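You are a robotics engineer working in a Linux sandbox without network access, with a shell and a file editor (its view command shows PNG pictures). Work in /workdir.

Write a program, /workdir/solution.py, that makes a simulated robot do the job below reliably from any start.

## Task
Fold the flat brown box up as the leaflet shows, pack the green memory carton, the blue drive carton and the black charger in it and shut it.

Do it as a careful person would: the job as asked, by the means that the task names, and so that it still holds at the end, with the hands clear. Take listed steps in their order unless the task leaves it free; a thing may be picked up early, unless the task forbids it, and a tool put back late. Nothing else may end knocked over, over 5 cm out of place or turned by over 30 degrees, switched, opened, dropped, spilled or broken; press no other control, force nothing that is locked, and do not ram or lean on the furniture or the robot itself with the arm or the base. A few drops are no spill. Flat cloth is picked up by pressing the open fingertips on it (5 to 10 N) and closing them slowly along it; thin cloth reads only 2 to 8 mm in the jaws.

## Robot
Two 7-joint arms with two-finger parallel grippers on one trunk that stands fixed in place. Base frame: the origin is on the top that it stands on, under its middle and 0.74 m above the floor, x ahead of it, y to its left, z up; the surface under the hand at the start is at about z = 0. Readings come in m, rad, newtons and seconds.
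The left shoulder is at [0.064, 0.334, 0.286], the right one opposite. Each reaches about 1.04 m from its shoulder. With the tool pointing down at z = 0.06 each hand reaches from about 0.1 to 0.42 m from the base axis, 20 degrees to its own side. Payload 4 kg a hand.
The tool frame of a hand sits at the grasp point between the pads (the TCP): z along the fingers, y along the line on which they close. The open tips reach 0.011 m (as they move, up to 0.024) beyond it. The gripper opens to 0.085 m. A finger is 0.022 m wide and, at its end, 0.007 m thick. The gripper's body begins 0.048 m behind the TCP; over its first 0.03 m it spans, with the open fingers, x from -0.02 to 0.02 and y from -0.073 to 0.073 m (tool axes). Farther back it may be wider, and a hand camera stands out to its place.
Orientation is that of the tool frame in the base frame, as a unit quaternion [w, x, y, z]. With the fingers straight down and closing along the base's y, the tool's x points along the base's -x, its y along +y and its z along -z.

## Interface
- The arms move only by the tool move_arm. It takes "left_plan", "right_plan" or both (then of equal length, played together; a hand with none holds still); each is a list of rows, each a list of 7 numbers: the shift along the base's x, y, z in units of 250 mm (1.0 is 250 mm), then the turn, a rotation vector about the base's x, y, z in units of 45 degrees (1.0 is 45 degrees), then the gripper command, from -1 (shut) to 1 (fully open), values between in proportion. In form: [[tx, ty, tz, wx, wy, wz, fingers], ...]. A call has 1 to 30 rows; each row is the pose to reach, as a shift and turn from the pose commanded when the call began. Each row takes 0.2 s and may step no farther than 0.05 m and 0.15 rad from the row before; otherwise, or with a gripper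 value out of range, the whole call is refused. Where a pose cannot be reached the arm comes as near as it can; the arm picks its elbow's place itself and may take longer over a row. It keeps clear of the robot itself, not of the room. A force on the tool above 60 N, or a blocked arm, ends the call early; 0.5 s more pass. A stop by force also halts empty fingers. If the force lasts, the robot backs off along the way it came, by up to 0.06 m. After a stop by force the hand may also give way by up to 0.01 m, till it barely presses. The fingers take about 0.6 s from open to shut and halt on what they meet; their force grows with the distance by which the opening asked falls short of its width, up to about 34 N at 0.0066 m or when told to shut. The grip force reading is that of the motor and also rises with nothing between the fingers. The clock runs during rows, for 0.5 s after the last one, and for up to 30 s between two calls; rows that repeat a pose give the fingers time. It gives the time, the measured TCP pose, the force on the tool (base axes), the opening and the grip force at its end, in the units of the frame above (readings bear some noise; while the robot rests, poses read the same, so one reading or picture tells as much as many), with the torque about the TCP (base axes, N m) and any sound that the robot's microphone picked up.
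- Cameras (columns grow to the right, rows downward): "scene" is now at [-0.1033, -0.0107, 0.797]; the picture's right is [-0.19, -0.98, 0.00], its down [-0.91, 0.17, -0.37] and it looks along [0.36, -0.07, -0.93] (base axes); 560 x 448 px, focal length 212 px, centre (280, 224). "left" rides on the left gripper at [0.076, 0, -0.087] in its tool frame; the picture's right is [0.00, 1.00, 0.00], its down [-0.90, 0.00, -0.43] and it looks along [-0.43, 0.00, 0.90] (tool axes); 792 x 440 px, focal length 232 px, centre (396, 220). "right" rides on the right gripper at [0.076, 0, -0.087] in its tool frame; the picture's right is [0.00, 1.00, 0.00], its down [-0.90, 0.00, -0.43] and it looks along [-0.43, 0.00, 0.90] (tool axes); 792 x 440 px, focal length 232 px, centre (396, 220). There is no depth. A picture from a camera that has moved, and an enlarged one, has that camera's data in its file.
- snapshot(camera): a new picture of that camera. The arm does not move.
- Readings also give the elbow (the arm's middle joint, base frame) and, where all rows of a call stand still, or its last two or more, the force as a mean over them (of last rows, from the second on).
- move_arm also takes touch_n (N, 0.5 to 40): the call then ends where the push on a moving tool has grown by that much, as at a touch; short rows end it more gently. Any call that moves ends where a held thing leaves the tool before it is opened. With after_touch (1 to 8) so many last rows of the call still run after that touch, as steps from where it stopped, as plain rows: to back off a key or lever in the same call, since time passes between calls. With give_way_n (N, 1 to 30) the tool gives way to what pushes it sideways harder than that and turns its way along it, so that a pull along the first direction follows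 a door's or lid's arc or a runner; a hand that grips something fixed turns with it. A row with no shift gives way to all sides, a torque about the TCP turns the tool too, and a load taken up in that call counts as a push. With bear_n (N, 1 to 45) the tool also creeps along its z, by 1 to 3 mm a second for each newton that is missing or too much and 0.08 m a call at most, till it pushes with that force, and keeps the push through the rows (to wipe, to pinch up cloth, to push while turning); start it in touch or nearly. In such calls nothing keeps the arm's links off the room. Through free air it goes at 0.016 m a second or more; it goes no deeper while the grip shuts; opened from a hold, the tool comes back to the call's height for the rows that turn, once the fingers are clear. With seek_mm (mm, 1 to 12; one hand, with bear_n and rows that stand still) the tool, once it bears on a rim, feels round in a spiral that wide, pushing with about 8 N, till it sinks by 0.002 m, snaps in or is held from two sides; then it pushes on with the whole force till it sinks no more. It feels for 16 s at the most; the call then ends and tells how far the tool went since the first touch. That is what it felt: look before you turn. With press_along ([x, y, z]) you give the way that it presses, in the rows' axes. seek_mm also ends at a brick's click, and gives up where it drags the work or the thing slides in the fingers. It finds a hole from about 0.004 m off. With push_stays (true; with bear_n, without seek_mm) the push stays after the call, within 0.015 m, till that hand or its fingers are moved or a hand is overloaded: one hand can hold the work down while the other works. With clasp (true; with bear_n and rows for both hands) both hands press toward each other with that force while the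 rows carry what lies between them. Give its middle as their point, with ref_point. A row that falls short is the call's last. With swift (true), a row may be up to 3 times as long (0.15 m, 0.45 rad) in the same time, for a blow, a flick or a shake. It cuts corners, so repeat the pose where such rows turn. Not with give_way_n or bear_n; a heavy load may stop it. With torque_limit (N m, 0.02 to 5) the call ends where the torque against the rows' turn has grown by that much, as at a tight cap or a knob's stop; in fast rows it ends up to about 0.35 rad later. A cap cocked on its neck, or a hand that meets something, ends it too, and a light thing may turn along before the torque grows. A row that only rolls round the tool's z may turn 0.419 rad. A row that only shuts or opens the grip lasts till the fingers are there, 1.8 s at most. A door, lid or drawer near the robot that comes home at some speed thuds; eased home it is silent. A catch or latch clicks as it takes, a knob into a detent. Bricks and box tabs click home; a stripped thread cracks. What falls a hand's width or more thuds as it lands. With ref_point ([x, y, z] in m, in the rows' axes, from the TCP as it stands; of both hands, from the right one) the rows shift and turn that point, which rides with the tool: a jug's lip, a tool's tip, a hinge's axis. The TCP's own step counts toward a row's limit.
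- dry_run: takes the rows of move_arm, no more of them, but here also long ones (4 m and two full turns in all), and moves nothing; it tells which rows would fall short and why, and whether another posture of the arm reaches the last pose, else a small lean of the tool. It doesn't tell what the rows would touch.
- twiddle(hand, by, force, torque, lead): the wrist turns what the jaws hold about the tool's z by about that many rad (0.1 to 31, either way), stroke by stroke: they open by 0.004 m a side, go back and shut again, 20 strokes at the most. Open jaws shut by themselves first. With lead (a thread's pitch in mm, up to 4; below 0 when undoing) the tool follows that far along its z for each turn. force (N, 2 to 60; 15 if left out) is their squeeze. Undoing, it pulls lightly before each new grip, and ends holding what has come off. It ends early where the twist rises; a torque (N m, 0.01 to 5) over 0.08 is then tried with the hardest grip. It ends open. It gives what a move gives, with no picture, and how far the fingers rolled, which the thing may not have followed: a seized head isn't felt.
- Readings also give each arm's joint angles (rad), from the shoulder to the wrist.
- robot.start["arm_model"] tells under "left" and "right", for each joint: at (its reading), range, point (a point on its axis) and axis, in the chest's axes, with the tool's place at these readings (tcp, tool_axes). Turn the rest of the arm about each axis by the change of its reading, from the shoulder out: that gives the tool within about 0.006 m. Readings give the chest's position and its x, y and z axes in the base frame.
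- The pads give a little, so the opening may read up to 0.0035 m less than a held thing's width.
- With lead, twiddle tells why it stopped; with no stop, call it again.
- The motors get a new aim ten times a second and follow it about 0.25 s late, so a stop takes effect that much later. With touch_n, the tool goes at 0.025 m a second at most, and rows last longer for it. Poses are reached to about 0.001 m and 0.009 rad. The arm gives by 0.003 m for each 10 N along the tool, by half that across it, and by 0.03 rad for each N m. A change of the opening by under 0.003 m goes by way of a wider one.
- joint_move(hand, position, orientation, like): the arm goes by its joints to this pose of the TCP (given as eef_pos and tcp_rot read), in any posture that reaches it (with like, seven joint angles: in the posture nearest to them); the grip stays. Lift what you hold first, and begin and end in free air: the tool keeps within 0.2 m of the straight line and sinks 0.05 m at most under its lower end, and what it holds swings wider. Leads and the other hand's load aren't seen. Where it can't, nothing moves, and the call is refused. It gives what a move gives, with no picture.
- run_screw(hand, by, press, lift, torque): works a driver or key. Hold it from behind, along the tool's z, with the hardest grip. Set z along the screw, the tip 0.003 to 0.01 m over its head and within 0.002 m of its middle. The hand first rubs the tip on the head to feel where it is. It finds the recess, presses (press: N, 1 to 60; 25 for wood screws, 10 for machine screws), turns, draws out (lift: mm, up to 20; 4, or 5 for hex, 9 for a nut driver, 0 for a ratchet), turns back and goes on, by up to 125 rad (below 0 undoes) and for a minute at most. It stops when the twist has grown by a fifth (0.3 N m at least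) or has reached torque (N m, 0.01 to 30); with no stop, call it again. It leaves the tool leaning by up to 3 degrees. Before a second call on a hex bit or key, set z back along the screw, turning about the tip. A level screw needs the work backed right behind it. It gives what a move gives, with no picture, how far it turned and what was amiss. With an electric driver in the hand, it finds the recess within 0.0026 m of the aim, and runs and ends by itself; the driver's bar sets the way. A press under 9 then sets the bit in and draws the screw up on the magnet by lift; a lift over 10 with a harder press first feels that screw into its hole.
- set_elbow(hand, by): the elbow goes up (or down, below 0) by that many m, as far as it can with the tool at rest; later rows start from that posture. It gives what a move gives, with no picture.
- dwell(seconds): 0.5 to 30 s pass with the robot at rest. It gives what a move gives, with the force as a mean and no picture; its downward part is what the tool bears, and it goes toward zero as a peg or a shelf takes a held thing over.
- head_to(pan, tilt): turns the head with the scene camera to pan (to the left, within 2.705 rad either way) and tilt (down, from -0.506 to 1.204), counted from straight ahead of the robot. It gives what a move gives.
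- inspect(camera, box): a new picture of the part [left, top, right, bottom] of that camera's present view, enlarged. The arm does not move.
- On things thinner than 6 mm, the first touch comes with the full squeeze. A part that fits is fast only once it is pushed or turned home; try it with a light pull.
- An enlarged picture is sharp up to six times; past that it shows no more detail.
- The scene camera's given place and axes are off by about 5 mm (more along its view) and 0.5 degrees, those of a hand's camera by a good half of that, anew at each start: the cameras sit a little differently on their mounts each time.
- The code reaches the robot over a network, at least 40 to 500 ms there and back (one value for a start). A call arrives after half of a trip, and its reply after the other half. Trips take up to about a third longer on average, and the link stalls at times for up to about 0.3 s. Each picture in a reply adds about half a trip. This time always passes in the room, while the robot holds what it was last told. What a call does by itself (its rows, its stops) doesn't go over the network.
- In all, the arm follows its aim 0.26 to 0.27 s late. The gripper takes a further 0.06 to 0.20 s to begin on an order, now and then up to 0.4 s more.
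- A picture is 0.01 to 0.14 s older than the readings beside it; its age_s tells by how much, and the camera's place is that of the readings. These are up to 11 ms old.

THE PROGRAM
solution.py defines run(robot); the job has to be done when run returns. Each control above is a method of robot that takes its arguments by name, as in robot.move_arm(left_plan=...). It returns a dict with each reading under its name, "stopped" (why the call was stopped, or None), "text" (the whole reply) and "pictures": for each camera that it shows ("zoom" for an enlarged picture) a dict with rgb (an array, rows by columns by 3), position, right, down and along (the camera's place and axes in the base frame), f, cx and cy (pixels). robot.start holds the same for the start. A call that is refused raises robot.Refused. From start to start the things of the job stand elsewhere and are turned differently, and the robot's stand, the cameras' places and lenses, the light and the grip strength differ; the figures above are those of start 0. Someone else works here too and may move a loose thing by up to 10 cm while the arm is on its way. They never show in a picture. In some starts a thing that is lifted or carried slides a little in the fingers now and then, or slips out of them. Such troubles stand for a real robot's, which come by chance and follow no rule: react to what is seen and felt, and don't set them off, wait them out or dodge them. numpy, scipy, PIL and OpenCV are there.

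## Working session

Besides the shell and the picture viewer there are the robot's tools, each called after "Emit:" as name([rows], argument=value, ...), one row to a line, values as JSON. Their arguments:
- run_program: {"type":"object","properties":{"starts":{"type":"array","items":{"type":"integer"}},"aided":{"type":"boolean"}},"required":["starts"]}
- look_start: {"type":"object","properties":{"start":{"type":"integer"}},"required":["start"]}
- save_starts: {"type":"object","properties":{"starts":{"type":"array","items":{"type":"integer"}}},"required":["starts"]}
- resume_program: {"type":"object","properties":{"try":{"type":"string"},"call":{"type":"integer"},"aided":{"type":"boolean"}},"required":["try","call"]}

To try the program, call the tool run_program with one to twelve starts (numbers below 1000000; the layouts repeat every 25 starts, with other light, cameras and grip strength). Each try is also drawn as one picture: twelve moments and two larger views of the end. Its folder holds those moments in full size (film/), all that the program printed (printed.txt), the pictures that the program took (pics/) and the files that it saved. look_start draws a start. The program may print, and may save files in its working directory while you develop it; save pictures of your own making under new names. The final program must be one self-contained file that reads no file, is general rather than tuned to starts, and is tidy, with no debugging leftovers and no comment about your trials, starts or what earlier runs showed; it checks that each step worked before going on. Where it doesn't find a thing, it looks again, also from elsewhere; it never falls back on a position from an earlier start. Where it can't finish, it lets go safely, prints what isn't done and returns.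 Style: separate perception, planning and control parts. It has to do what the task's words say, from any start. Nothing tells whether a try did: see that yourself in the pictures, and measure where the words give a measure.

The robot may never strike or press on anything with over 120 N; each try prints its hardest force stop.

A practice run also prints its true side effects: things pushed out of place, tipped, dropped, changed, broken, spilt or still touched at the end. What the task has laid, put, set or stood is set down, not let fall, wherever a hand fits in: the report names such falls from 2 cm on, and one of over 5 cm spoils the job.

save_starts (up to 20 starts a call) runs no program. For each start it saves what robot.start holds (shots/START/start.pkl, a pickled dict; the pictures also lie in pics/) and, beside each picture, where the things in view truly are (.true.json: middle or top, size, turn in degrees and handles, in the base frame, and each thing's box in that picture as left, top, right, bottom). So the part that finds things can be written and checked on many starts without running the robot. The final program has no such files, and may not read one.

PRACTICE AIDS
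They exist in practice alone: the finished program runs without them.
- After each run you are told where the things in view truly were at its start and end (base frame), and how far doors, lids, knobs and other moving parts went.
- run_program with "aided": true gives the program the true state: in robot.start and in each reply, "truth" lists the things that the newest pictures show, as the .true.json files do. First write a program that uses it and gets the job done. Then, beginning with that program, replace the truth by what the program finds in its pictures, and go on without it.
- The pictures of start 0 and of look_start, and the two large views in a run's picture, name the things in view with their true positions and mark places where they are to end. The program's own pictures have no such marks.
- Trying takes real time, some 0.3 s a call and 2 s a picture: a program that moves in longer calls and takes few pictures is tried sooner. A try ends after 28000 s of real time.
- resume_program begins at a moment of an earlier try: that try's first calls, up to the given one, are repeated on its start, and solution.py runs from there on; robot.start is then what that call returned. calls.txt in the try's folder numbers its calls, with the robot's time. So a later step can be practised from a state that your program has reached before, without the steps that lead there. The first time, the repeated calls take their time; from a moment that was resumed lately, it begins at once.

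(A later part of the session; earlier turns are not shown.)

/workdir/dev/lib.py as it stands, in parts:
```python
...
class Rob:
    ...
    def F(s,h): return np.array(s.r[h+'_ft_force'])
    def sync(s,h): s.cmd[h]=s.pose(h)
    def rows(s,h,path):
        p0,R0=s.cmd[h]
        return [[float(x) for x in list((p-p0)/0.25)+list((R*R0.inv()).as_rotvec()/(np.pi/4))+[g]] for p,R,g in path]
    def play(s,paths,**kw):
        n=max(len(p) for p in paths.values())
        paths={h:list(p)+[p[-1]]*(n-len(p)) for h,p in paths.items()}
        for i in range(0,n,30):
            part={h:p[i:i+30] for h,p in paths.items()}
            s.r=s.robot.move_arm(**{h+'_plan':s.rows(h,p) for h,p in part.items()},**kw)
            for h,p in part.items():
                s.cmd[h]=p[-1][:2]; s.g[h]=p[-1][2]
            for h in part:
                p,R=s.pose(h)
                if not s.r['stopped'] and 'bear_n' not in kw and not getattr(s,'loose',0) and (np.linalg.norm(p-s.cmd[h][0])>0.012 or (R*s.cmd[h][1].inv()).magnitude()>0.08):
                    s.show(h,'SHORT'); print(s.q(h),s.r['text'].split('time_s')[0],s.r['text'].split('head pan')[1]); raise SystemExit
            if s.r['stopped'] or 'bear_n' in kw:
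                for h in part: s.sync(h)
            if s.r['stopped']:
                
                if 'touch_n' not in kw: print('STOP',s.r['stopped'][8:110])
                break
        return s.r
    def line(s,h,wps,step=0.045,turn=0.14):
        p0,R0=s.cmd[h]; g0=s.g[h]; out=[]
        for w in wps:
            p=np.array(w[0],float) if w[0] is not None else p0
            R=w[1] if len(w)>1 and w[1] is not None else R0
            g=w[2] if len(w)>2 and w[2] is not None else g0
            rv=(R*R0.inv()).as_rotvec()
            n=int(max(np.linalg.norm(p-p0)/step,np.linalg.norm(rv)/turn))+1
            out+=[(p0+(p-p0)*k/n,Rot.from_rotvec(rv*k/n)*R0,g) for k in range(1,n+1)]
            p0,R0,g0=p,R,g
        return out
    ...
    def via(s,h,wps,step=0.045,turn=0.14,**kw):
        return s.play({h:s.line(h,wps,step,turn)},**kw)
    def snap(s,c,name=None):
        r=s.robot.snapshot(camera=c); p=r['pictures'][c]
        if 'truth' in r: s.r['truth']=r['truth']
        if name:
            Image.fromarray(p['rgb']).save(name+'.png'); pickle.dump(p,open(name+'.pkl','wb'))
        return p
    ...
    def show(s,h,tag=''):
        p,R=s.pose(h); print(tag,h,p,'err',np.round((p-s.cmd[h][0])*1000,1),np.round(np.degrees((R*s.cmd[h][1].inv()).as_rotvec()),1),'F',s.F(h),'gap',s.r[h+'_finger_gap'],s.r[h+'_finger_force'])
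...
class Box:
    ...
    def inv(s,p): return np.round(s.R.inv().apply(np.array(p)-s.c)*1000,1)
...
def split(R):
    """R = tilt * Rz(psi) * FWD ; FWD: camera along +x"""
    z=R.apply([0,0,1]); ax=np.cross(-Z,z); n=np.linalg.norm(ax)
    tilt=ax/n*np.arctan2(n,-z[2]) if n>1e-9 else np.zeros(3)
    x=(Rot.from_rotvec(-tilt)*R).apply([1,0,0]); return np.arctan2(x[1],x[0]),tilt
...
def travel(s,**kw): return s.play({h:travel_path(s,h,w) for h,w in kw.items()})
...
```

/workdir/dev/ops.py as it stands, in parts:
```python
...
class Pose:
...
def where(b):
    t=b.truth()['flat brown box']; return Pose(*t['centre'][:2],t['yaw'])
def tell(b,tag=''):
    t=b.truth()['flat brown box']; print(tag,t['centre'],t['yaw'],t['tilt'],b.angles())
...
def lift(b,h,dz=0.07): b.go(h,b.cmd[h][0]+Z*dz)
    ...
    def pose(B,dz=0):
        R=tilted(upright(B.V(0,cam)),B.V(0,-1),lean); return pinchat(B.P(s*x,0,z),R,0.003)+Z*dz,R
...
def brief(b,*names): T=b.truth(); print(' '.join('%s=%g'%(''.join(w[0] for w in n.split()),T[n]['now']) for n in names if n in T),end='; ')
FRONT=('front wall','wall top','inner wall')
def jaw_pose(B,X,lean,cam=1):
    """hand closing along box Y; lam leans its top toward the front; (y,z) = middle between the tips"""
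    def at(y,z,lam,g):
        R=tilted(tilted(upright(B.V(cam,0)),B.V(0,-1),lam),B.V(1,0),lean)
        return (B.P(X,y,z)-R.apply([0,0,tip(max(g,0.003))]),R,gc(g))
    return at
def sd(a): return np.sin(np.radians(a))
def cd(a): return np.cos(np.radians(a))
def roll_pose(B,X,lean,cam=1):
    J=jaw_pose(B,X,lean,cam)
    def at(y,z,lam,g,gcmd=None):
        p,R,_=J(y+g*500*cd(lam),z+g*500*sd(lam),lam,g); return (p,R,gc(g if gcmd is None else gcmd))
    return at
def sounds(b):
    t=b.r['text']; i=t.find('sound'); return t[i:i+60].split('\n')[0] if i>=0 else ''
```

```bash
cd /workdir && cat dev/exp_front4.py && cat runs/033_start7/printed.txt && tail -25 runs/033_start7/calls.txt && ls runs/033_start7 start0 start0/pics
```

```text
import sys; sys.path.insert(0,'/workdir/dev')
from ops import *
def run(robot):
    b=Rob(robot); b.snap('scene')
    B=where(b); h='right'; X=25
    hold(b,'left',B.P(X,22,3),leanR(0,5,22))
    b.snap('left'); out=B.V(0,-1)
    at=corner_pose(B,out,B.V(1,0),B.P(X,-115.3,0),14)
    pre=preload(b,h,at,46.2,out,8); L=46.2-pre
    for a0,a1 in((3,20),(20,40),(40,52)):
        b.play({h:[at(L*cd(a),L*sd(a)-0.5) for a in np.linspace(a0,a1,6)]}); brief(b,*FRONT); print(b.F(h))
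    b.r=robot.dwell(seconds=2)
    b.via(h,[at(58,32),at(58,70)],step=0.01); brief(b,*FRONT)
    J=jaw_pose(B,X,14); r=24.5; lam=38
    def arc(F,lam,g,back=0,dy=0): return J(-66.4-48.8*cd(F)-(r+back)*sd(lam)+dy,1.5+48.8*sd(F)+(r+back)*cd(lam),lam,g)
    g=0.042
    p=arc(0,lam,g,0,-36)
    b.travel(right=[(p[0]+Z*0.06,p[1],p[2])]); b.sync(h); b.via(h,[p],step=0.015); brief(b,*FRONT); print(b.F(h))
    b.via(h,[arc(0,lam,g)],step=0.008); brief(b,*FRONT); print(b.F(h))
    b.via(h,[arc(0,lam,0)]); brief(b,*FRONT); b.show(h)
    for a0,a1 in((0,30),(30,60),(60,85),(85,97)):
        b.play({h:[arc(a,lam*(1-a/85),0) for a in np.linspace(a0,a1,6)]}); brief(b,*FRONT,'right front ear','right side','left side'); print(b.F(h))
    b.snap('left','a'); b.r=robot.dwell(seconds=6)
    b.play({h:[arc(a,min(90-a,25),0) for a in np.linspace(95,55,8)]}); print(b.F(h))
    b.via(h,[arc(55,25,0.03)]); b.via(h,[arc(55,25,0.03,50)]); tell(b); b.snap('left','b')
clear 0.02826446406427962
(-60, 76) fw=88.6 wt=18.5 iw=2.3 rfe=91.4 rs=72.5 lfe=90.6 ls=74.3; [ 0.2 -2.4 -0.5]
(-45, 73) fw=95.3 wt=25.3 iw=5 rfe=107.8 rs=72.7 lfe=109.7 ls=74.2; [ 1.  -3.5  1.3]
(-40, 66) fw=95.9 wt=35 iw=9.4 rfe=110.8 rs=72.4 lfe=113.4 ls=73.3; [ 0.1 -2.1  6.6]
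(-42, 58) fw=96.1 wt=44.2 iw=10.2 rfe=114 rs=72.7 lfe=113.8 ls=72.9; [-0.4  0.4 10. ]
(-45, 52) fw=96.1 wt=51 iw=9.9 rfe=117.9 rs=74.1 lfe=117.9 ls=74.1; [-0.9  2.9 19.6]
(-47, 46) fw=95.1 wt=64.5 iw=6 rfe=122.5 rs=78.1 lfe=122.6 ls=78.1; [-1.9  4.5 28.2]
(-50, 41) fw=88.9 wt=93.3 iw=1.5 rfe=119.3 rs=91.5 lfe=122.4 ls=91.7; [-0.7  4.3 29.7]
fw=54.7 wt=53.6 iw=1.5 rfe=81.8 rs=81.8 lfe=83.6 ls=81.1; 
clear 0.004393079138170178 [0.009 0.11  0.113 1.   ]
[-110.     29.     48.      0.04] fw=59.9 wt=56 iw=1.4 rfe=82.8 rs=81.1 lfe=83.6 ls=81.1; [-0.2 -0.6  0.9] 0.0398 
[-88.277  30.129  48.      0.04 ] fw=80.5 wt=60.2 iw=1.4 rfe=88.3 rs=80 lfe=88.1 ls=80.2; [-0.4 -0.7  0.6] 0.0398 
[-77.166  35.885  48.      0.04 ] fw=83.4 wt=59.3 iw=1.5 rfe=91.2 rs=80.6 lfe=91.2 ls=80.6; [ 0.3 -0.6  1. ] 0.0398 
[-67.271  37.521  48.      0.04 ] fw=88.5 wt=57.8 iw=1.7 rfe=96.8 rs=81.4 lfe=97 ls=81.3; [ 1.  -2.4  0.1] 0.0403 
[-67.    36.    30.     0.04] fw=91.2 wt=68.4 iw=7.6 rfe=100.9 rs=84.8 lfe=102 ls=84.5; [ 0.2 -0.8  4.3] 0.0403 
[-67.    36.    15.     0.04] fw=91 wt=81.1 iw=8.9 rfe=101.2 rs=87.9 lfe=101.2 ls=87.9; [ 0.8 -2.3  3.4] 0.0405 
[-67.    36.     5.     0.04] fw=90.9 wt=89.2 iw=10.1 rfe=100.1 rs=90.3 lfe=100.2 ls=90.4; [-0.7 -0.3  7.1] 0.0418 
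[-67.    27.     5.     0.04] fw=90.8 wt=97.1 iw=15.3 rfe=96.1 rs=91.7 lfe=96.1 ls=91.7; [-0.7 -1.9 10.3] 0.0427 
STOP in row 1 (right hand): the held thing left the tool; the commanded pose is now the measured one
[-67.     27.      5.      0.032] fw=90.8 wt=97.6 iw=12.2 rfe=95.4 rs=91.7 lfe=95.5 ls=91.7; [-1.4 -0.6  4.4] 0.0405 
[-67.     27.      5.      0.032] fw=90.7 wt=98.7 iw=25.3 rfe=94.1 rs=91.7 lfe=94.1 ls=91.7; [ 3.7 -5.9 11.8] 0.0345 
STOP in row 2 (right hand): the held thing left the tool; the commanded pose is now the measured one
[-67.     17.      3.      0.024] fw=90.6 wt=98.3 iw=39.4 rfe=92.6 rs=91.7 lfe=92.7 ls=91.7; [-0.3  2.7  0.9] 0.0337 
[-67.     17.      3.      0.024] fw=90.4 wt=98.5 iw=53.4 rfe=90.8 rs=91.6 lfe=91.4 ls=91.6; [ 1.6 -0.5  3.8] 0.0248 
STOP in row 2 (right hand): the held thing left the tool; the commanded pose is now the measured one
[-67.     11.      0.      0.012] fw=90.1 wt=97.9 iw=55.4 rfe=89.7 rs=91.6 lfe=90.2 ls=91.6; [-0.3  3.6  0.5] 0.0248 
[-67.     11.      0.      0.012] fw=88.6 wt=95.5 iw=63.4 rfe=89.6 rs=91.4 lfe=89.6 ls=91.4; [-0.2  5.9  9.6] 0.0221 
fw=88.6 wt=93.6 iw=66 rfe=89.6 rs=91.4 lfe=89.6 ls=91.3;  [0.24, -0.043, 0.001] 0.0 0 bw=0.2 fw=55 iw=36 lbe=83.1 lfe=83.7 ls=81.2 lid=-0.2 rbe=81.7 rfe=82 rs=81.9 wt=57.5
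142 325.8 s move_arm
143 326.8 s move_arm
144 327.6 s move_arm
145 332.2 s dwell
146 335.2 s move_arm
147 336.6 s move_arm
148 337.4 s move_arm
149 339.0 s move_arm
150 340.4 s move_arm
151 341.6 s move_arm
152 342.6 s move_arm
153 344.4 s move_arm
154 345.8 s move_arm
155 347.1 s move_arm
156 348.1 s move_arm
157 349.3 s move_arm
158 350.4 s move_arm
159 351.7 s move_arm
160 353.0 s move_arm
161 354.1 s move_arm
162 355.4 s move_arm
163 358.1 s dwell
164 360.1 s move_arm
165 361.1 s move_arm
166 361.2 s snapshot
runs/033_start7:
b.pkl
b.png
calls.txt
film
film.png
pics
printed.txt
solution.py

start0:
pics

start0/pics:
000_left.json
000_left.png
000_right.json
000_right.png
000_scene.json
000_scene.png
```

View /workdir/start0/pics/000_scene.png

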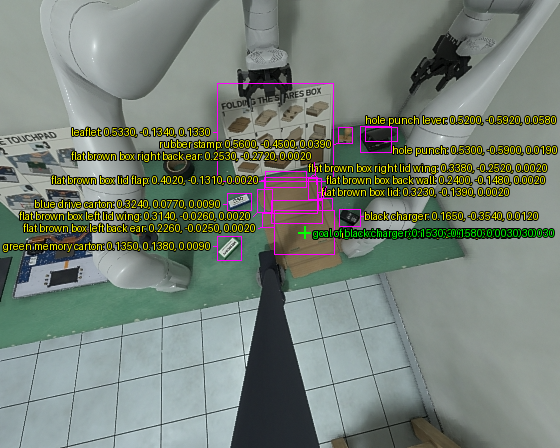

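```bash
cd /workdir && python - <<'E'
import re
s=open('dev/lib.py').read()
old=s[s.index("    def play(s,paths,**kw):"):s.index("    def line(s,h,wps")]
new='''    def play(s,paths,**kw):
        n=max(len(p) for p in paths.values())
        paths={h:list(p)+[p[-1]]*(n-len(p)) for h,p in paths.items()}
        i=0; again=0
        while i<n:
            part={h:p[i:i+30] for h,p in paths.items()}
            s.r=s.robot.move_arm(**{h+'_plan':s.rows(h,p) for h,p in part.items()},**kw)
            for h,p in part.items():
                s.cmd[h]=p[-1][:2]; s.g[h]=p[-1][2]
            for h in part:
                p,R=s.pose(h)
                if not s.r['stopped'] and 'bear_n' not in kw and not getattr(s,'loose',0) and (np.linalg.norm(p-s.cmd[h][0])>0.012 or (R*s.cmd[h][1].inv()).magnitude()>0.08):
                    s.show(h,'SHORT'); print(s.q(h),s.r['text'].split('time_s')[0],s.r['text'].split('head pan')[1]); raise SystemExit
            if s.r['stopped'] or 'bear_n' in kw:
                for h in part: s.sync(h)
            if s.r['stopped']:
                if 'left the tool' in s.r['stopped'] and again<6:
                    import re
                    i+=max(int(re.search(r'row (\\d+)',s.r['stopped']).group(1))-1,0); again+=1; print('(re)',end=''); continue
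                if 'touch_n' not in kw: print('STOP',s.r['stopped'][8:110])
                break
            i+=30
        return s.r
'''
open('dev/lib.py','w').write(s.replace(old,new))
E
cp solution.py dev/exp_roll1.py
cat > solution.py <<'E'
import sys; sys.path.insert(0,'/workdir/dev')
from ops import *
ALL=FRONT+('right front ear','right side','left front ear','left side')
def run(robot):
    b=Rob(robot); b.snap('scene'); b.g['left']=-1
    B=where(b); h='right'; X=0
    O=roll_pose(B,X,17); g=0.04
    def wall(F,r=36): return -66.4-r*cd(F)-1.5*sd(F),1.5+r*sd(F)-1.5*cd(F)
    p=O(-140,29,48,g)
    b.travel(right=[(p[0]+Z*0.04,p[1],p[2])]); b.via(h,[p]); b.sync(h)
    for w in ((-110,29,48,g),(*wall(55),48,g),(*wall(75),48,g),(*wall(91),48,g),(-67,36,30,g),(-67,36,15,g),(-67,36,5,g),(-67,27,5,g),(-67,20,3,g),(-67,14,0,g),(-67,8,0,g),(-67,8,0,0.03),(-67,8,0,0.02),(-67,8,0,0.012),(-67,8,0,0.01,0)):
        b.via(h,[O(*w)],step=0.006,turn=0.07); print(np.round(w,3)[:4],end=' '); brief(b,*ALL); print(b.F(h),b.r['right_finger_gap'],B.inv(b.pose(h)[0]),sounds(b))
    b.snap('left','a')
    b.r=robot.dwell(seconds=2); brief(b,*ALL)
    b.via(h,[O(-67,11,0,0.012,0.03)]); lift(b,h); tell(b); b.snap('right','b')
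E
```

```text
(no output)
```

Emit:
resume_program(try="runs/033_start7", call=146, aided=true)

```text
start 7: the program ran to its end; ended at 362 s after 23 calls; force stops 0; side effects: spares box is still touched; picture: runs/034_start7/film.png
truly, at the start (base frame, m): flat brown box middle [0.209, 0.06, 0.002], turned 96.0 degrees; green memory carton middle [0.183, -0.207, 0.009], turned -156.0 degrees; flat brown box inside top [0.207, 0.06, 0.003], turned 96.0 degrees; blue drive carton middle [0.061, -0.209, 0.009], turned -80.0 degrees; black charger middle [0.19, 0.451, 0.012], turned -146.0 degrees; flat brown box left front ear middle [0.313, -0.053, 0.002], turned to -0.0 degrees (shut 90.0, open 0.0); flat brown box inner wall middle [0.349, 0.075, 0.002], turned to -0.0 degrees (shut 90.0, open 0.0); flat brown box wall top middle [0.324, 0.072, 0.002], turned to -0.0 degrees (shut 90.0, open 0.0); flat brown box left side middle [0.222, -0.063, 0.002], turned to 0.0 degrees (shut 90.0, open 0.0); flat brown box front wall middle [0.298, 0.07, 0.002], turned to -0.0 degrees (shut 90.0, open 0.0); flat brown box right front ear middle [0.287, 0.193, 0.002], turned to -0.0 degrees (shut 90.0, open 0.0)
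truly, at the end (base frame, m): flat brown box middle [0.241, -0.042, 0.001], turned 0.0 degrees; green memory carton middle [0.125, -0.207, 0.009], turned -168.0 degrees; flat brown box inside top [0.241, -0.041, 0.003], turned 0.0 degrees; blue drive carton middle [0.058, -0.209, 0.009], turned -78.0 degrees; black charger middle [0.19, 0.451, 0.012], turned -146.0 degrees; flat brown box right back ear middle [0.32, 0.025, 0.027], turned to 81.7 degrees (shut 90.0, open 0.0); flat brown box inner wall middle [0.241, -0.114, 0.057], turned to 33.9 degrees (shut 90.0, open 0.0); flat brown box back wall middle [0.24, 0.047, 0.001], turned to 0.2 degrees (shut 90.0, open 0.0); flat brown box wall top middle [0.241, -0.134, 0.042], turned to 57.9 degrees (shut 90.0, open 0.0); flat brown box right side middle [0.345, -0.042, 0.024], turned to 81.8 degrees (shut 90.0, open 0.0); flat brown box front wall middle [0.241, -0.122, 0.02], turned to 54.9 degrees (shut 90.0, open 0.0); flat brown box right front ear middle [0.318, -0.109, 0.028], turned to 81.8 degrees (shut 90.0, open 0.0); flat brown box left back ear middle [0.16, 0.023, 0.027], turned to 83.1 degrees (shut 90.0, open 0.0); flat brown box lid middle [0.239, 0.131, 0.002], turned to -0.1 degrees (shut 90.0, open 0.0); flat brown box left side middle [0.136, -0.043, 0.024], turned to 81.2 degrees (shut 90.0, open 0.0); flat brown box right lid wing middle [0.353, 0.134, 0.002], turned to 0.0 degrees (shut 90.0, open 0.0)
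truly, parts that move: flat brown box left front ear turns from 90 (shut) to 0 (open) degrees: -0 at the start, -0 to 122.8 on the way, 83.6 at the end; flat brown box inner wall turns from 90 (shut) to 0 (open) degrees: -0 at the start, -1.2 to 62.6 on the way, 33.9 at the end; flat brown box wall top turns from 90 (shut) to 0 (open) degrees: -0 at the start, -0 to 99.1 on the way, 57.9 at the end; flat brown box left side turns from 90 (shut) to 0 (open) degrees: 0 at the start, 0 to 91.8 on the way, 81.2 at the end; flat brown box front wall turns from 90 (shut) to 0 (open) degrees: -0 at the start, -0 to 96.1 on the way, 54.9 at the end; flat brown box right front ear turns from 90 (shut) to 0 (open) degrees: -0 at the start, -0 to 122.4 on the way, 81.8 at the end; flat brown box back wall turns from 90 (shut) to 0 (open) degrees: 0.7 at the start, 0 to 0.7 on the way, 0.2 at the end; flat brown box right back ear turns from 90 (shut) to 0 (open) degrees: 84.4 at the start, 81.7 to 84.4 on the way, 81.7 at the end
[-110.     29.     48.      0.04] fw=60.1 wt=53.5 iw=1.5 rfe=82.8 rs=81.1 lfe=83.6 ls=81.1; [ 0.  -0.8  0. ] 0.0402 [   6.7 -114.7   60.2] 
[-88.277  30.129  48.      0.04 ] fw=79.9 wt=58.2 iw=1.5 rfe=87.3 rs=80 lfe=87.3 ls=80.2; [ 0.9 -0.1  0.1] 0.0402 [  5.3 -92.4  61.2] 
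[-77.166  35.885  48.      0.04 ] fw=82.8 wt=57.7 iw=1.5 rfe=90.1 rs=80.3 lfe=90 ls=80.4; [-0.3 -1.  -0.3] 0.0402 [  6.  -81.5  67.3] 
[-67.271  37.521  48.      0.04 ] fw=87.7 wt=58 iw=1.8 rfe=96.2 rs=81.1 lfe=96.3 ls=81; [ 0.3 -2.8  0.8] 0.0402 [  6.4 -71.8  68.2] 
[-67.    36.    30.     0.04] fw=91.2 wt=68.9 iw=5.3 rfe=101.1 rs=84.7 lfe=102.1 ls=84.4; [-0.2 -2.3  2.5] 0.0402 [  7.3 -62.1  68.2] 
[-67.    36.    15.     0.04] fw=91 wt=80.7 iw=8.8 rfe=101.5 rs=87.7 lfe=101.6 ls=87.7; [ 2.6 -1.2  3.7] 0.0403 [  8.7 -53.9  66.7] 
[-67.    36.     5.     0.04] fw=90.9 wt=89.4 iw=9.4 rfe=100.2 rs=90.4 lfe=100.2 ls=90.4; [ 0.4 -1.   4.9] 0.0408 [  9.5 -49.8  64.3] 
[-67.    27.     5.     0.04] fw=90.8 wt=97.1 iw=14.5 rfe=95.6 rs=91.6 lfe=96.2 ls=91.8; [-1.  -1.6  9.1] 0.0424 [  9.4 -49.5  56.1] 
[-67.    20.     3.     0.04] fw=90.7 wt=98.6 iw=26 rfe=94 rs=91.7 lfe=94.1 ls=91.7; [ 1.4 -1.6  9.2] 0.0429 [  9.1 -48.9  49.5] 
[-67.    14.     0.     0.04] fw=90.7 wt=99.1 iw=40.5 rfe=92.9 rs=91.7 lfe=93 ls=91.7; [-1.  -3.8 10.2] 0.0442 [  8.3 -48.3  40.8] 
[-67.     8.     0.     0.04] fw=90.6 wt=99.1 iw=47.6 rfe=92.4 rs=91.7 lfe=92.6 ls=91.7; [ 0.1 -3.7 10.8] 0.0442 [  8.1 -48.6  35.8] 
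[-67.     8.     0.     0.03] fw=90.5 wt=99.1 iw=55.7 rfe=91.1 rs=91.7 lfe=91.5 ls=91.7; [-1.5  0.9  9.7] 0.0383 [  8.5 -51.6  36.4] 
[-67.     8.     0.     0.02] fw=90.4 wt=98.6 iw=56.4 rfe=89.8 rs=91.7 lfe=90.4 ls=91.7; [-0.9  0.3 17.9] 0.0231 [ 10.1 -56.5  40.4] 
[-67.      8.      0.      0.012] fw=88.7 wt=97.7 iw=60.1 rfe=89.6 rs=91.6 lfe=89.6 ls=91.6; [-0.9  5.3 14.8] 0.0222 [ 10.2 -58.3  40.1] 
[-67.     8.     0.     0.01] fw=88.6 wt=97.5 iw=60.6 rfe=89.6 rs=91.6 lfe=89.6 ls=91.6; [-1.5  7.3 14.4] 0.0222 [ 10.2 -58.4  40.1] 
fw=88.6 wt=96.1 iw=62.6 rfe=89.6 rs=91.6 lfe=89.6 ls=91.5;  [0.241, -0.042, 0.001] 0.0 0 bw=0.2 fw=55 iw=33.9 lbe=83.1 lfe=83.7 ls=81.2 lid=-0.1 rbe=81.7 rfe=82 rs=81.9 wt=57.9
```

View /workdir/runs/034_start7/a.png

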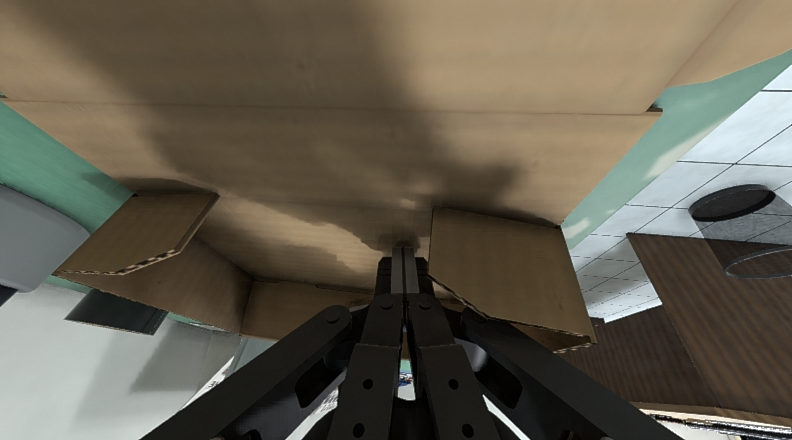

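View /workdir/runs/034_start7/film.png

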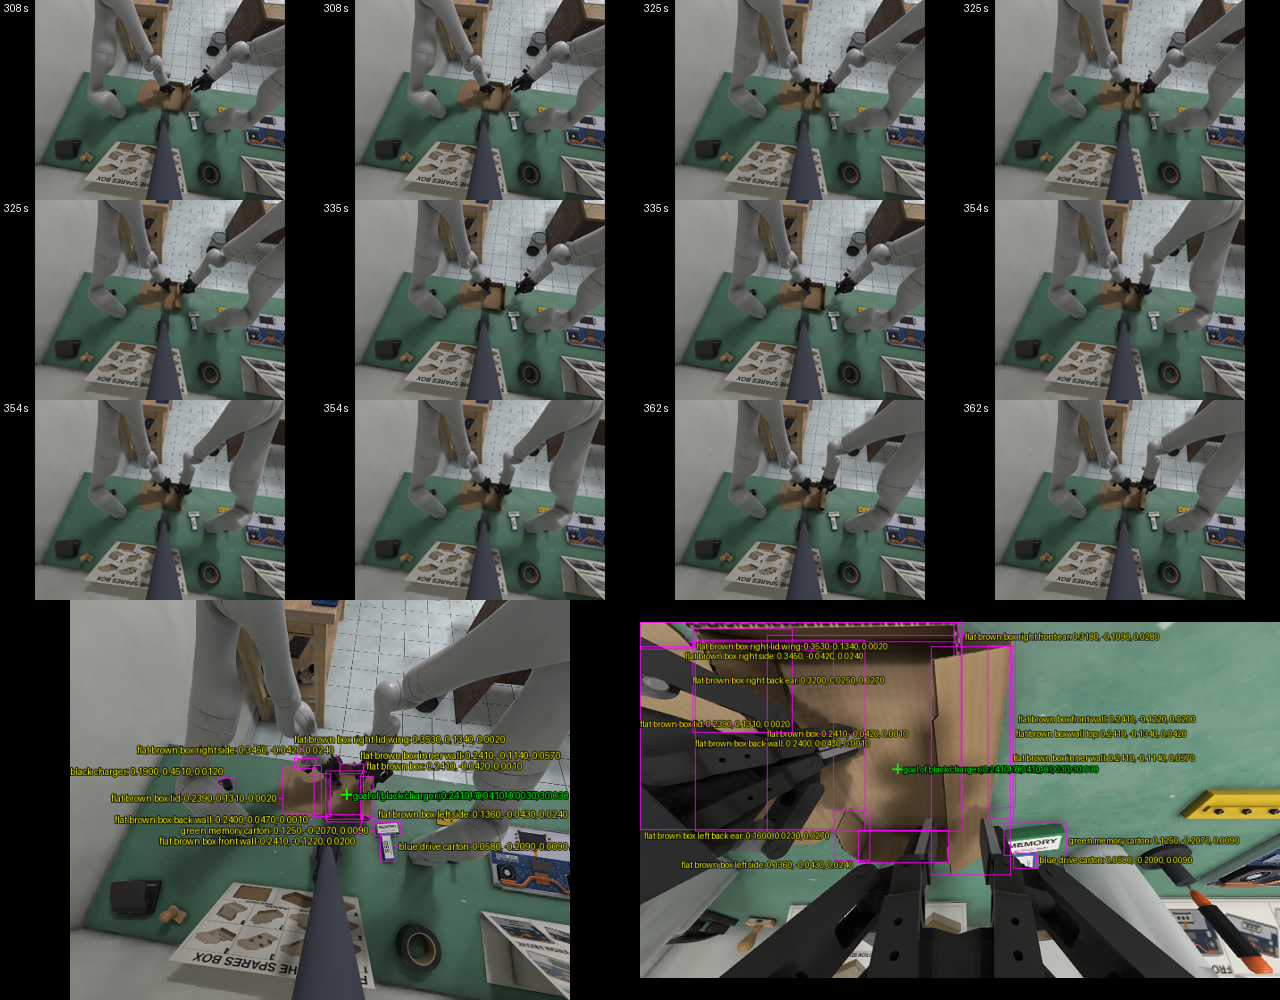

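```bash
cd /workdir && tail -25 runs/034_start7/calls.txt | tr '\n' ';'
cat > solution.py <<'E'
import sys; sys.path.insert(0,'/workdir/dev')
from ops import *
ALL=FRONT+('right front ear','right side')
def run(robot):
    b=Rob(robot); b.snap('right','p0'); b.g['left']=-1
    B=where(b); h='right'; X=0
    O=roll_pose(B,X,17); g=0.04
    for k,w in enumerate(((-67,8,0,0.04),(-67,8,0,0.03),(-67,13,0,0.03),(-67,13,0,0.022),(-67,16,0,0.022),(-67,16,0,0.014),(-67,18,0,0.014,0),(-67,20,0,0.01,0),(-67,22,0,0.01,0),(-67,24,0,0.01,0))):
        b.via(h,[O(*w)],step=0.006,turn=0.07); print(np.round(w,3)[:4],end=' '); brief(b,*ALL); print(b.F(h),b.r['right_finger_gap'],b.r['right_finger_force'],B.inv(b.pose(h)[0]),sounds(b))
        if k in(1,5,9): b.snap('right','p%d'%k)
    b.r=robot.dwell(seconds=2); brief(b,*ALL)
    b.via(h,[O(-67,24,0,0.012,0.03)]); lift(b,h); tell(b)
E
```

```text
145 332.1 s dwell;146 335.1 s move_arm;147 335.2 s snapshot;148 336.7 s move_arm;149 337.5 s move_arm;150 339.1 s move_arm;151 340.5 s move_arm;152 341.7 s move_arm;153 342.9 s move_arm;154 344.4 s move_arm;155 345.9 s move_arm;156 347.1 s move_arm;157 348.1 s move_arm;158 349.1 s move_arm;159 350.6 s move_arm;160 351.4 s move_arm;161 352.7 s move_arm;162 354.1 s move_arm;163 355.4 s move_arm;164 356.3 s move_arm;165 356.4 s snapshot;166 359.2 s dwell;167 360.5 s move_arm;168 361.5 s move_arm;169 361.6 s snapshot;
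```

Emit:
resume_program(try="runs/034_start7", call=160, aided=true)

```text
start 7: the program ran to its end; ended at 369 s after 17 calls; force stops 0; side effects: spares box is still touched; picture: runs/035_start7/film.png
truly, at the start (base frame, m): flat brown box middle [0.209, 0.06, 0.002], turned 96.0 degrees; green memory carton middle [0.183, -0.207, 0.009], turned -156.0 degrees; flat brown box inside top [0.207, 0.06, 0.003], turned 96.0 degrees; blue drive carton middle [0.061, -0.209, 0.009], turned -80.0 degrees; black charger middle [0.19, 0.451, 0.012], turned -146.0 degrees; flat brown box left front ear middle [0.313, -0.053, 0.002], turned to -0.0 degrees (shut 90.0, open 0.0); flat brown box inner wall middle [0.349, 0.075, 0.002], turned to -0.0 degrees (shut 90.0, open 0.0); flat brown box wall top middle [0.324, 0.072, 0.002], turned to -0.0 degrees (shut 90.0, open 0.0); flat brown box left side middle [0.222, -0.063, 0.002], turned to 0.0 degrees (shut 90.0, open 0.0); flat brown box front wall middle [0.298, 0.07, 0.002], turned to -0.0 degrees (shut 90.0, open 0.0); flat brown box right front ear middle [0.287, 0.193, 0.002], turned to -0.0 degrees (shut 90.0, open 0.0)
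truly, at the end (base frame, m): flat brown box middle [0.24, -0.042, 0.001], turned 0.0 degrees; green memory carton middle [0.125, -0.207, 0.009], turned -168.0 degrees; flat brown box inside top [0.24, -0.04, 0.003], turned 0.0 degrees; blue drive carton middle [0.058, -0.209, 0.009], turned -78.0 degrees; black charger middle [0.19, 0.451, 0.012], turned -146.0 degrees; flat brown box right back ear middle [0.317, 0.025, 0.024], turned to 81.7 degrees (shut 90.0, open 0.0); flat brown box wall top middle [0.239, -0.105, 0.047], turned to 76.4 degrees (shut 90.0, open 0.0); flat brown box back wall middle [0.24, 0.047, 0.002], turned to 0.5 degrees (shut 90.0, open 0.0); flat brown box right side middle [0.342, -0.042, 0.024], turned to 88.5 degrees (shut 90.0, open 0.0); flat brown box inner wall middle [0.239, -0.102, 0.026], turned to 102.4 degrees (shut 90.0, open 0.0); flat brown box front wall middle [0.239, -0.109, 0.024], turned to 89.5 degrees (shut 90.0, open 0.0); flat brown box right front ear middle [0.313, -0.106, 0.025], turned to 89.6 degrees (shut 90.0, open 0.0); flat brown box left front ear middle [0.166, -0.105, 0.025], turned to 89.6 degrees (shut 90.0, open 0.0); flat brown box left back ear middle [0.163, 0.025, 0.025], turned to 83.1 degrees (shut 90.0, open 0.0); flat brown box lid middle [0.24, 0.131, 0.002], turned to -0.2 degrees (shut 90.0, open 0.0); flat brown box left side middle [0.138, -0.041, 0.024], turned to 88.5 degrees (shut 90.0, open 0.0)
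truly, parts that move: flat brown box left front ear turns from 90 (shut) to 0 (open) degrees: -0 at the start, -0 to 102.1 on the way, 89.6 at the end; flat brown box inner wall turns from 90 (shut) to 0 (open) degrees: -0 at the start, -0 to 109 on the way, 102.4 at the end; flat brown box wall top turns from 90 (shut) to 0 (open) degrees: -0 at the start, -0 to 99.1 on the way, 76.4 at the end; flat brown box left side turns from 90 (shut) to 0 (open) degrees: 0 at the start, 0 to 91.8 on the way, 88.5 at the end; flat brown box front wall turns from 90 (shut) to 0 (open) degrees: -0 at the start, -0 to 91.2 on the way, 89.5 at the end; flat brown box right front ear turns from 90 (shut) to 0 (open) degrees: -0 at the start, -0 to 101.5 on the way, 89.6 at the end; flat brown box right back ear turns from 90 (shut) to 0 (open) degrees: 81.7 at the start, 81.7 to 81.7 on the way, 81.7 at the end; flat brown box back wall turns from 90 (shut) to 0 (open) degrees: 0.2 at the start, 0.2 to 1.4 on the way, 0.5 at the end
[-67.     8.     0.     0.04] fw=90.6 wt=99 iw=53.1 rfe=91.7 rs=91.7; [ 2.6 -6.7 10.8] 0.0455 8.0 [  7.6 -48.6  29.9] 
[-67.     8.     0.     0.03] fw=90.3 wt=98.7 iw=56.5 rfe=90.1 rs=91.7; [ 0.6 -0.6  8.3] 0.0415 19.5 [  7.6 -50.2  30.2] 
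[-67.    13.     0.     0.03] fw=90 wt=98.5 iw=57.2 rfe=89.6 rs=91.6; [ 2.4 -3.9  3. ] 0.0371 9.0 [  8.6 -51.9  33.6] 
[-67.     13.      0.      0.022] fw=90 wt=98 iw=57.9 rfe=89.6 rs=91.6; [ 1.7 -4.8  6.6] 0.0255 8.0 [  8.7 -55.6  34.8] 
[-67.     16.      0.      0.022] fw=89.9 wt=98 iw=57.9 rfe=89.6 rs=91.6; [ 2.5 -2.9 -0.6] 0.0255 8.1 [  8.7 -55.6  34.9] 
[-67.     16.      0.      0.014] fw=88.5 wt=88.8 iw=73.2 rfe=89.5 rs=89.1; [ 1.9  1.4 -1.1] 0.0218 23.3 [  8.6 -58.   35.4] 
[-67.     18.      0.      0.014] fw=88.5 wt=85.7 iw=77.9 rfe=89.5 rs=88.8; [ 3.   0.2 -4.3] 0.0202 21.4 [  8.5 -58.5  35.7] 
[-67.    20.     0.     0.01] fw=88.7 wt=77.2 iw=91.4 rfe=89.5 rs=88.4; [ 2.1  2.3 -7.8] 0.0172 18.9 [  8.5 -60.2  37. ] 
[-67.    22.     0.     0.01] fw=89.9 wt=71.1 iw=109 rfe=89.6 rs=88.3; [ 2.8 -2.9 -9.5] 0.0093 22.7 [  8. -63.  38.] 
[-67.    24.     0.     0.01] fw=89.9 wt=71.2 iw=109 rfe=89.6 rs=88.3; [  2.7  -1.3 -11.8] 0.0093 22.9 [  7.9 -62.9  39.2] 
fw=89.9 wt=71.6 iw=108.6 rfe=89.6 rs=88.3;  [0.24, -0.042, 0.001] 0.0 0 bw=0.5 fw=89.5 iw=102.4 lbe=83.1 lfe=89.6 ls=88.5 lid=-0.2 rbe=81.7 rfe=89.6 rs=88.5 wt=76.4
```

```bash
cd /workdir && tail -19 runs/035_start7/calls.txt | tr '\n' ';'
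cat > solution.py <<'E'
import sys; sys.path.insert(0,'/workdir/dev')
from ops import *
ALL=FRONT+('right front ear','right side')
def run(robot):
    b=Rob(robot); b.snap('right','p0'); b.g['left']=-1
    B=where(b); h='right'; X=0
    O=roll_pose(B,X,17); g=0.04
    def say(): 
        brief(b,*ALL); print(b.F(h),b.r['right_finger_gap'],b.r['right_finger_force'],B.inv(b.pose(h)[0]),[k for k in b.r if k not in robot.start],[l for l in b.r['text'].split('\n') if not l.startswith(('left','right','chest','head','time'))][:3])
    for k,w in enumerate(((-67,18,0,0.014,0),(-67,20,0,0.01,0),(-67,22,0,0.01,0),(-67,19,0,0.01,0),(-67,16,0,0.01,0),(-67,13,0,0.01,0),(-67,10,0,0.01,0))):
        b.via(h,[O(*w)],step=0.006,turn=0.07); print(np.round(w,3)[:4],end=' '); say()
    b.via(h,[O(-67,16,0,0.012,0.03)]); say(); lift(b,h); tell(b); b.r=robot.dwell(seconds=20); tell(b)
E
```

```text
159 350.6 s move_arm;160 351.4 s move_arm;161 351.5 s snapshot;162 352.8 s move_arm;163 354.1 s move_arm;164 354.2 s snapshot;165 355.4 s move_arm;166 356.3 s move_arm;167 357.1 s move_arm;168 358.4 s move_arm;169 358.5 s snapshot;170 359.7 s move_arm;171 360.5 s move_arm;172 361.8 s move_arm;173 362.6 s move_arm;174 362.7 s snapshot;175 365.6 s dwell;176 368.2 s move_arm;177 369.2 s move_arm;
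```

Emit:
resume_program(try="runs/035_start7", call=168, aided=true)

```text
start 7: the program ran to its end; ended at 388 s after 11 calls; force stops 0; side effects: spares box is still touched; picture: runs/036_start7/film.png
truly, at the start (base frame, m): flat brown box middle [0.209, 0.06, 0.002], turned 96.0 degrees; green memory carton middle [0.183, -0.207, 0.009], turned -156.0 degrees; flat brown box inside top [0.207, 0.06, 0.003], turned 96.0 degrees; blue drive carton middle [0.061, -0.209, 0.009], turned -80.0 degrees; black charger middle [0.19, 0.451, 0.012], turned -146.0 degrees; flat brown box left front ear middle [0.313, -0.053, 0.002], turned to -0.0 degrees (shut 90.0, open 0.0); flat brown box inner wall middle [0.349, 0.075, 0.002], turned to -0.0 degrees (shut 90.0, open 0.0); flat brown box wall top middle [0.324, 0.072, 0.002], turned to -0.0 degrees (shut 90.0, open 0.0); flat brown box left side middle [0.222, -0.063, 0.002], turned to 0.0 degrees (shut 90.0, open 0.0); flat brown box front wall middle [0.298, 0.07, 0.002], turned to -0.0 degrees (shut 90.0, open 0.0); flat brown box right front ear middle [0.287, 0.193, 0.002], turned to -0.0 degrees (shut 90.0, open 0.0)
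truly, at the end (base frame, m): flat brown box middle [0.24, -0.043, 0.001], turned 0.0 degrees; green memory carton middle [0.125, -0.207, 0.009], turned -168.0 degrees; flat brown box inside top [0.24, -0.041, 0.003], turned 0.0 degrees; blue drive carton middle [0.058, -0.209, 0.009], turned -78.0 degrees; black charger middle [0.19, 0.451, 0.012], turned -146.0 degrees; flat brown box right back ear middle [0.317, 0.024, 0.024], turned to 81.7 degrees (shut 90.0, open 0.0); flat brown box wall top middle [0.239, -0.106, 0.047], turned to 78.6 degrees (shut 90.0, open 0.0); flat brown box back wall middle [0.24, 0.047, 0.002], turned to 1.1 degrees (shut 90.0, open 0.0); flat brown box right side middle [0.342, -0.043, 0.024], turned to 88.6 degrees (shut 90.0, open 0.0); flat brown box inner wall middle [0.239, -0.102, 0.026], turned to 100.4 degrees (shut 90.0, open 0.0); flat brown box front wall middle [0.239, -0.109, 0.024], turned to 89.5 degrees (shut 90.0, open 0.0); flat brown box right front ear middle [0.313, -0.106, 0.025], turned to 89.6 degrees (shut 90.0, open 0.0); flat brown box left back ear middle [0.163, 0.024, 0.024], turned to 83.1 degrees (shut 90.0, open 0.0); flat brown box lid middle [0.241, 0.131, 0.003], turned to -0.1 degrees (shut 90.0, open 0.0); flat brown box left side middle [0.137, -0.042, 0.024], turned to 88.6 degrees (shut 90.0, open 0.0); flat brown box right lid wing middle [0.354, 0.133, 0.003], turned to 0.0 degrees (shut 90.0, open 0.0)
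truly, parts that move: flat brown box left front ear turns from 90 (shut) to 0 (open) degrees: -0 at the start, -0 to -0 on the way, -0 at the end; flat brown box inner wall turns from 90 (shut) to 0 (open) degrees: -0 at the start, -0 to 109.3 on the way, 100.4 at the end; flat brown box wall top turns from 90 (shut) to 0 (open) degrees: -0 at the start, -0 to 99.1 on the way, 78.6 at the end; flat brown box left side turns from 90 (shut) to 0 (open) degrees: 0 at the start, 0 to 91.7 on the way, 88.6 at the end; flat brown box front wall turns from 90 (shut) to 0 (open) degrees: -0 at the start, -0 to 90.6 on the way, 89.5 at the end; flat brown box right front ear turns from 90 (shut) to 0 (open) degrees: -0 at the start, -0 to 92.4 on the way, 89.6 at the end; flat brown box right back ear turns from 90 (shut) to 0 (open) degrees: 81.7 at the start, 81.7 to 81.7 on the way, 81.7 at the end; flat brown box back wall turns from 90 (shut) to 0 (open) degrees: 0.2 at the start, 0.2 to 2 on the way, 1.1 at the end
[-67.     18.      0.      0.014] fw=90 wt=70.8 iw=109.3 rfe=89.6 rs=88.4; [ 3.7 -3.1 -8. ] 0.0096 26.7 [  7.9 -62.6  39.2] [] []
[-67.    20.     0.     0.01] fw=89.9 wt=71 iw=109.2 rfe=89.6 rs=88.3; [ 5.3  2.2 -8.9] 0.0092 26.0 [  7.8 -62.6  39.5] [] []
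[-67.    22.     0.     0.01] fw=89.9 wt=70.9 iw=109.2 rfe=89.6 rs=88.3; [  5.1   2.9 -11.6] 0.0092 26.3 [  7.5 -62.6  41.1] [] []
[-67.    19.     0.     0.01] fw=89.9 wt=71.4 iw=108.8 rfe=89.6 rs=88.3; [ 2.2  0.7 -9.3] 0.0092 26.9 [  7.5 -63.1  39.5] [] []
[-67.    16.     0.     0.01] fw=90.4 wt=71.6 iw=108.6 rfe=89.8 rs=88.4; [ 6.1 -2.  -6. ] 0.0092 26.1 [  7.1 -63.1  37.4] [] []
[-67.    13.     0.     0.01] fw=90.4 wt=71.9 iw=108.3 rfe=89.9 rs=88.4; [ 2.8 -1.8  4.3] 0.0092 26.3 [  7.  -63.2  36.9] [] []
[-67.    10.     0.     0.01] fw=90.4 wt=72.1 iw=108.1 rfe=89.8 rs=88.4; [ 1.6 -0.7 10. ] 0.0092 26.3 [  6.9 -63.2  36.9] [] []
fw=89.5 wt=76.1 iw=102.8 rfe=89.6 rs=88.5; [-0.3 -0.2 -0.2] 0.0305 0.0 [  5.8 -62.5  38.8] [] []
 [0.239, -0.042, 0.001] 0.0 0 bw=1.1 fw=89.5 iw=102.2 lbe=83.1 ls=88.5 lid=-0.1 rbe=81.7 rfe=89.6 rlw=0 rs=88.5 wt=76.7
 [0.239, -0.043, 0.001] 0.0 0 bw=1.1 fw=89.5 iw=100.4 lbe=83.1 ls=88.6 lid=-0.1 rbe=81.7 rfe=89.6 rlw=0 rs=88.6 wt=78.6
```

```bash
cd /workdir && tail -12 runs/036_start7/calls.txt | tr '\n' ';'
cat > solution.py <<'E'
import sys; sys.path.insert(0,'/workdir/dev')
from ops import *
ALL=FRONT+('right front ear','right side')
def run(robot):
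    b=Rob(robot); b.snap('right','p0'); b.g['left']=-1
    B=where(b); h='right'; X=0
    O=roll_pose(B,X,17); g=0.04
    def say(): 
        brief(b,*ALL); print(b.F(h),b.r['right_finger_gap'],b.r['right_finger_force'],B.inv(b.pose(h)[0]),[k for k in b.r if k not in robot.start],[l for l in b.r['text'].split('\n') if not l.startswith(('left','right','chest','head','time'))][:3])
    J=jaw_pose(B,X,17)
    b.via(h,[J(-63,70,0,0)]); 
    for z in (54,50,47,44,41,38):
        b.via(h,[J(-63,z,0,0)],step=0.003); print(z,end=' '); say()
    print(b.r['text'])
    lift(b,h); tell(b); b.r=robot.dwell(seconds=20); tell(b)
E
```

```text
168 358.4 s move_arm;169 358.5 s snapshot;170 360.6 s move_arm;171 361.4 s move_arm;172 362.1 s move_arm;173 362.9 s move_arm;174 363.8 s move_arm;175 364.6 s move_arm;176 365.4 s move_arm;177 366.7 s move_arm;178 367.7 s move_arm;179 388.3 s dwell;
```

Emit:
resume_program(try="runs/036_start7", call=178, aided=true)

```text
start 7: the program ran to its end; ended at 376 s after 8 calls; force stops 0; side effects: spares box is still touched; spares box roll is still touched; picture: runs/037_start7/film.png
truly, at the start (base frame, m): flat brown box middle [0.209, 0.06, 0.002], turned 96.0 degrees; green memory carton middle [0.183, -0.207, 0.009], turned -156.0 degrees; flat brown box inside top [0.207, 0.06, 0.003], turned 96.0 degrees; blue drive carton middle [0.061, -0.209, 0.009], turned -80.0 degrees; black charger middle [0.19, 0.451, 0.012], turned -146.0 degrees; flat brown box left front ear middle [0.313, -0.053, 0.002], turned to -0.0 degrees (shut 90.0, open 0.0); flat brown box inner wall middle [0.349, 0.075, 0.002], turned to -0.0 degrees (shut 90.0, open 0.0); flat brown box wall top middle [0.324, 0.072, 0.002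], turned to -0.0 degrees (shut 90.0, open 0.0); flat brown box left side middle [0.222, -0.063, 0.002], turned to 0.0 degrees (shut 90.0, open 0.0); flat brown box front wall middle [0.298, 0.07, 0.002], turned to -0.0 degrees (shut 90.0, open 0.0); flat brown box right front ear middle [0.287, 0.193, 0.002], turned to -0.0 degrees (shut 90.0, open 0.0)
truly, at the end (base frame, m): flat brown box middle [0.239, -0.042, 0.001], turned 0.0 degrees; green memory carton middle [0.125, -0.207, 0.009], turned -168.0 degrees; flat brown box inside top [0.239, -0.041, 0.003], turned 0.0 degrees; blue drive carton middle [0.058, -0.209, 0.009], turned -78.0 degrees; black charger middle [0.19, 0.451, 0.012], turned -146.0 degrees; flat brown box wall top middle [0.239, -0.105, 0.046], turned to 89.5 degrees (shut 90.0, open 0.0); flat brown box right back ear middle [0.316, 0.024, 0.024], turned to 81.7 degrees (shut 90.0, open 0.0); flat brown box inner wall middle [0.239, -0.102, 0.024], turned to 89.6 degrees (shut 90.0, open 0.0); flat brown box front wall middle [0.239, -0.109, 0.024], turned to 90.6 degrees (shut 90.0, open 0.0); flat brown box back wall middle [0.24, 0.047, 0.002], turned to 1.1 degrees (shut 90.0, open 0.0); flat brown box right side middle [0.341, -0.043, 0.024], turned to 89.2 degrees (shut 90.0, open 0.0); flat brown box right front ear middle [0.312, -0.106, 0.024], turned to 90.6 degrees (shut 90.0, open 0.0); flat brown box left back ear middle [0.163, 0.024, 0.024], turned to 83.1 degrees (shut 90.0, open 0.0); flat brown box left side middle [0.138, -0.042, 0.024], turned to 89.2 degrees (shut 90.0, open 0.0); flat brown box lid middle [0.241, 0.131, 0.003], turned to -0.1 degrees (shut 90.0, open 0.0); flat brown box right lid wing middle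 [0.354, 0.133, 0.003], turned to 0.0 degrees (shut 90.0, open 0.0)
truly, parts that move: flat brown box left front ear turns from 90 (shut) to 0 (open) degrees: -0 at the start, -0 to -0 on the way, -0 at the end; flat brown box inner wall turns from 90 (shut) to 0 (open) degrees: -0 at the start, -0 to 109.3 on the way, 89.6 at the end; flat brown box wall top turns from 90 (shut) to 0 (open) degrees: -0 at the start, -0 to 89.5 on the way, 89.5 at the end; flat brown box left side turns from 90 (shut) to 0 (open) degrees: 0 at the start, 0 to 89.2 on the way, 89.2 at the end; flat brown box front wall turns from 90 (shut) to 0 (open) degrees: -0 at the start, -0 to 90.6 on the way, 90.6 at the end; flat brown box right front ear turns from 90 (shut) to 0 (open) degrees: -0 at the start, -0 to 90.8 on the way, 90.6 at the end; flat brown box right back ear turns from 90 (shut) to 0 (open) degrees: 81.7 at the start, 81.7 to 81.7 on the way, 81.7 at the end; flat brown box back wall turns from 90 (shut) to 0 (open) degrees: 0.3 at the start, 0.3 to 2 on the way, 1.1 at the end
54 fw=89.5 wt=77.4 iw=101.5 rfe=89.6 rs=88.5; [ 0.3  0.5 -0.5] 0.0 20.3 [  7.9 -62.6  77.2] [] []
50 fw=89.5 wt=78.4 iw=100.5 rfe=89.6 rs=88.6; [-1.   2.5  3.7] 0.0 18.3 [  7.8 -62.6  74.5] [] []
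47 fw=89.5 wt=80.7 iw=98.3 rfe=89.6 rs=88.7; [-0.6  0.2 10.5] 0.0 17.2 [  7.9 -62.8  74.3] ['heard'] ['heard: click, click']
44 fw=90.5 wt=82.3 iw=96.7 rfe=90.8 rs=88.8; [-0.6 -0.3 18.4] 0.0 17.7 [  7.8 -62.   74. ] [] []
41 fw=90.6 wt=87.9 iw=91.2 rfe=90.6 rs=89.1; [-2.   0.5 26. ] 0.0 18.4 [  7.8 -61.8  73.5] [] []
SHORT right [ 0.2468 -0.1037  0.0733] err [ 0.7  1.3 12. ] [-0.1 -0.1  0.1] F [-2.3  0.4 31.7] gap 0.0 17.9
[ 0.75  0.53  0.09  2.13 -0.34  0.74 -0.39]  , tilt: [0.154, 1.201]
```

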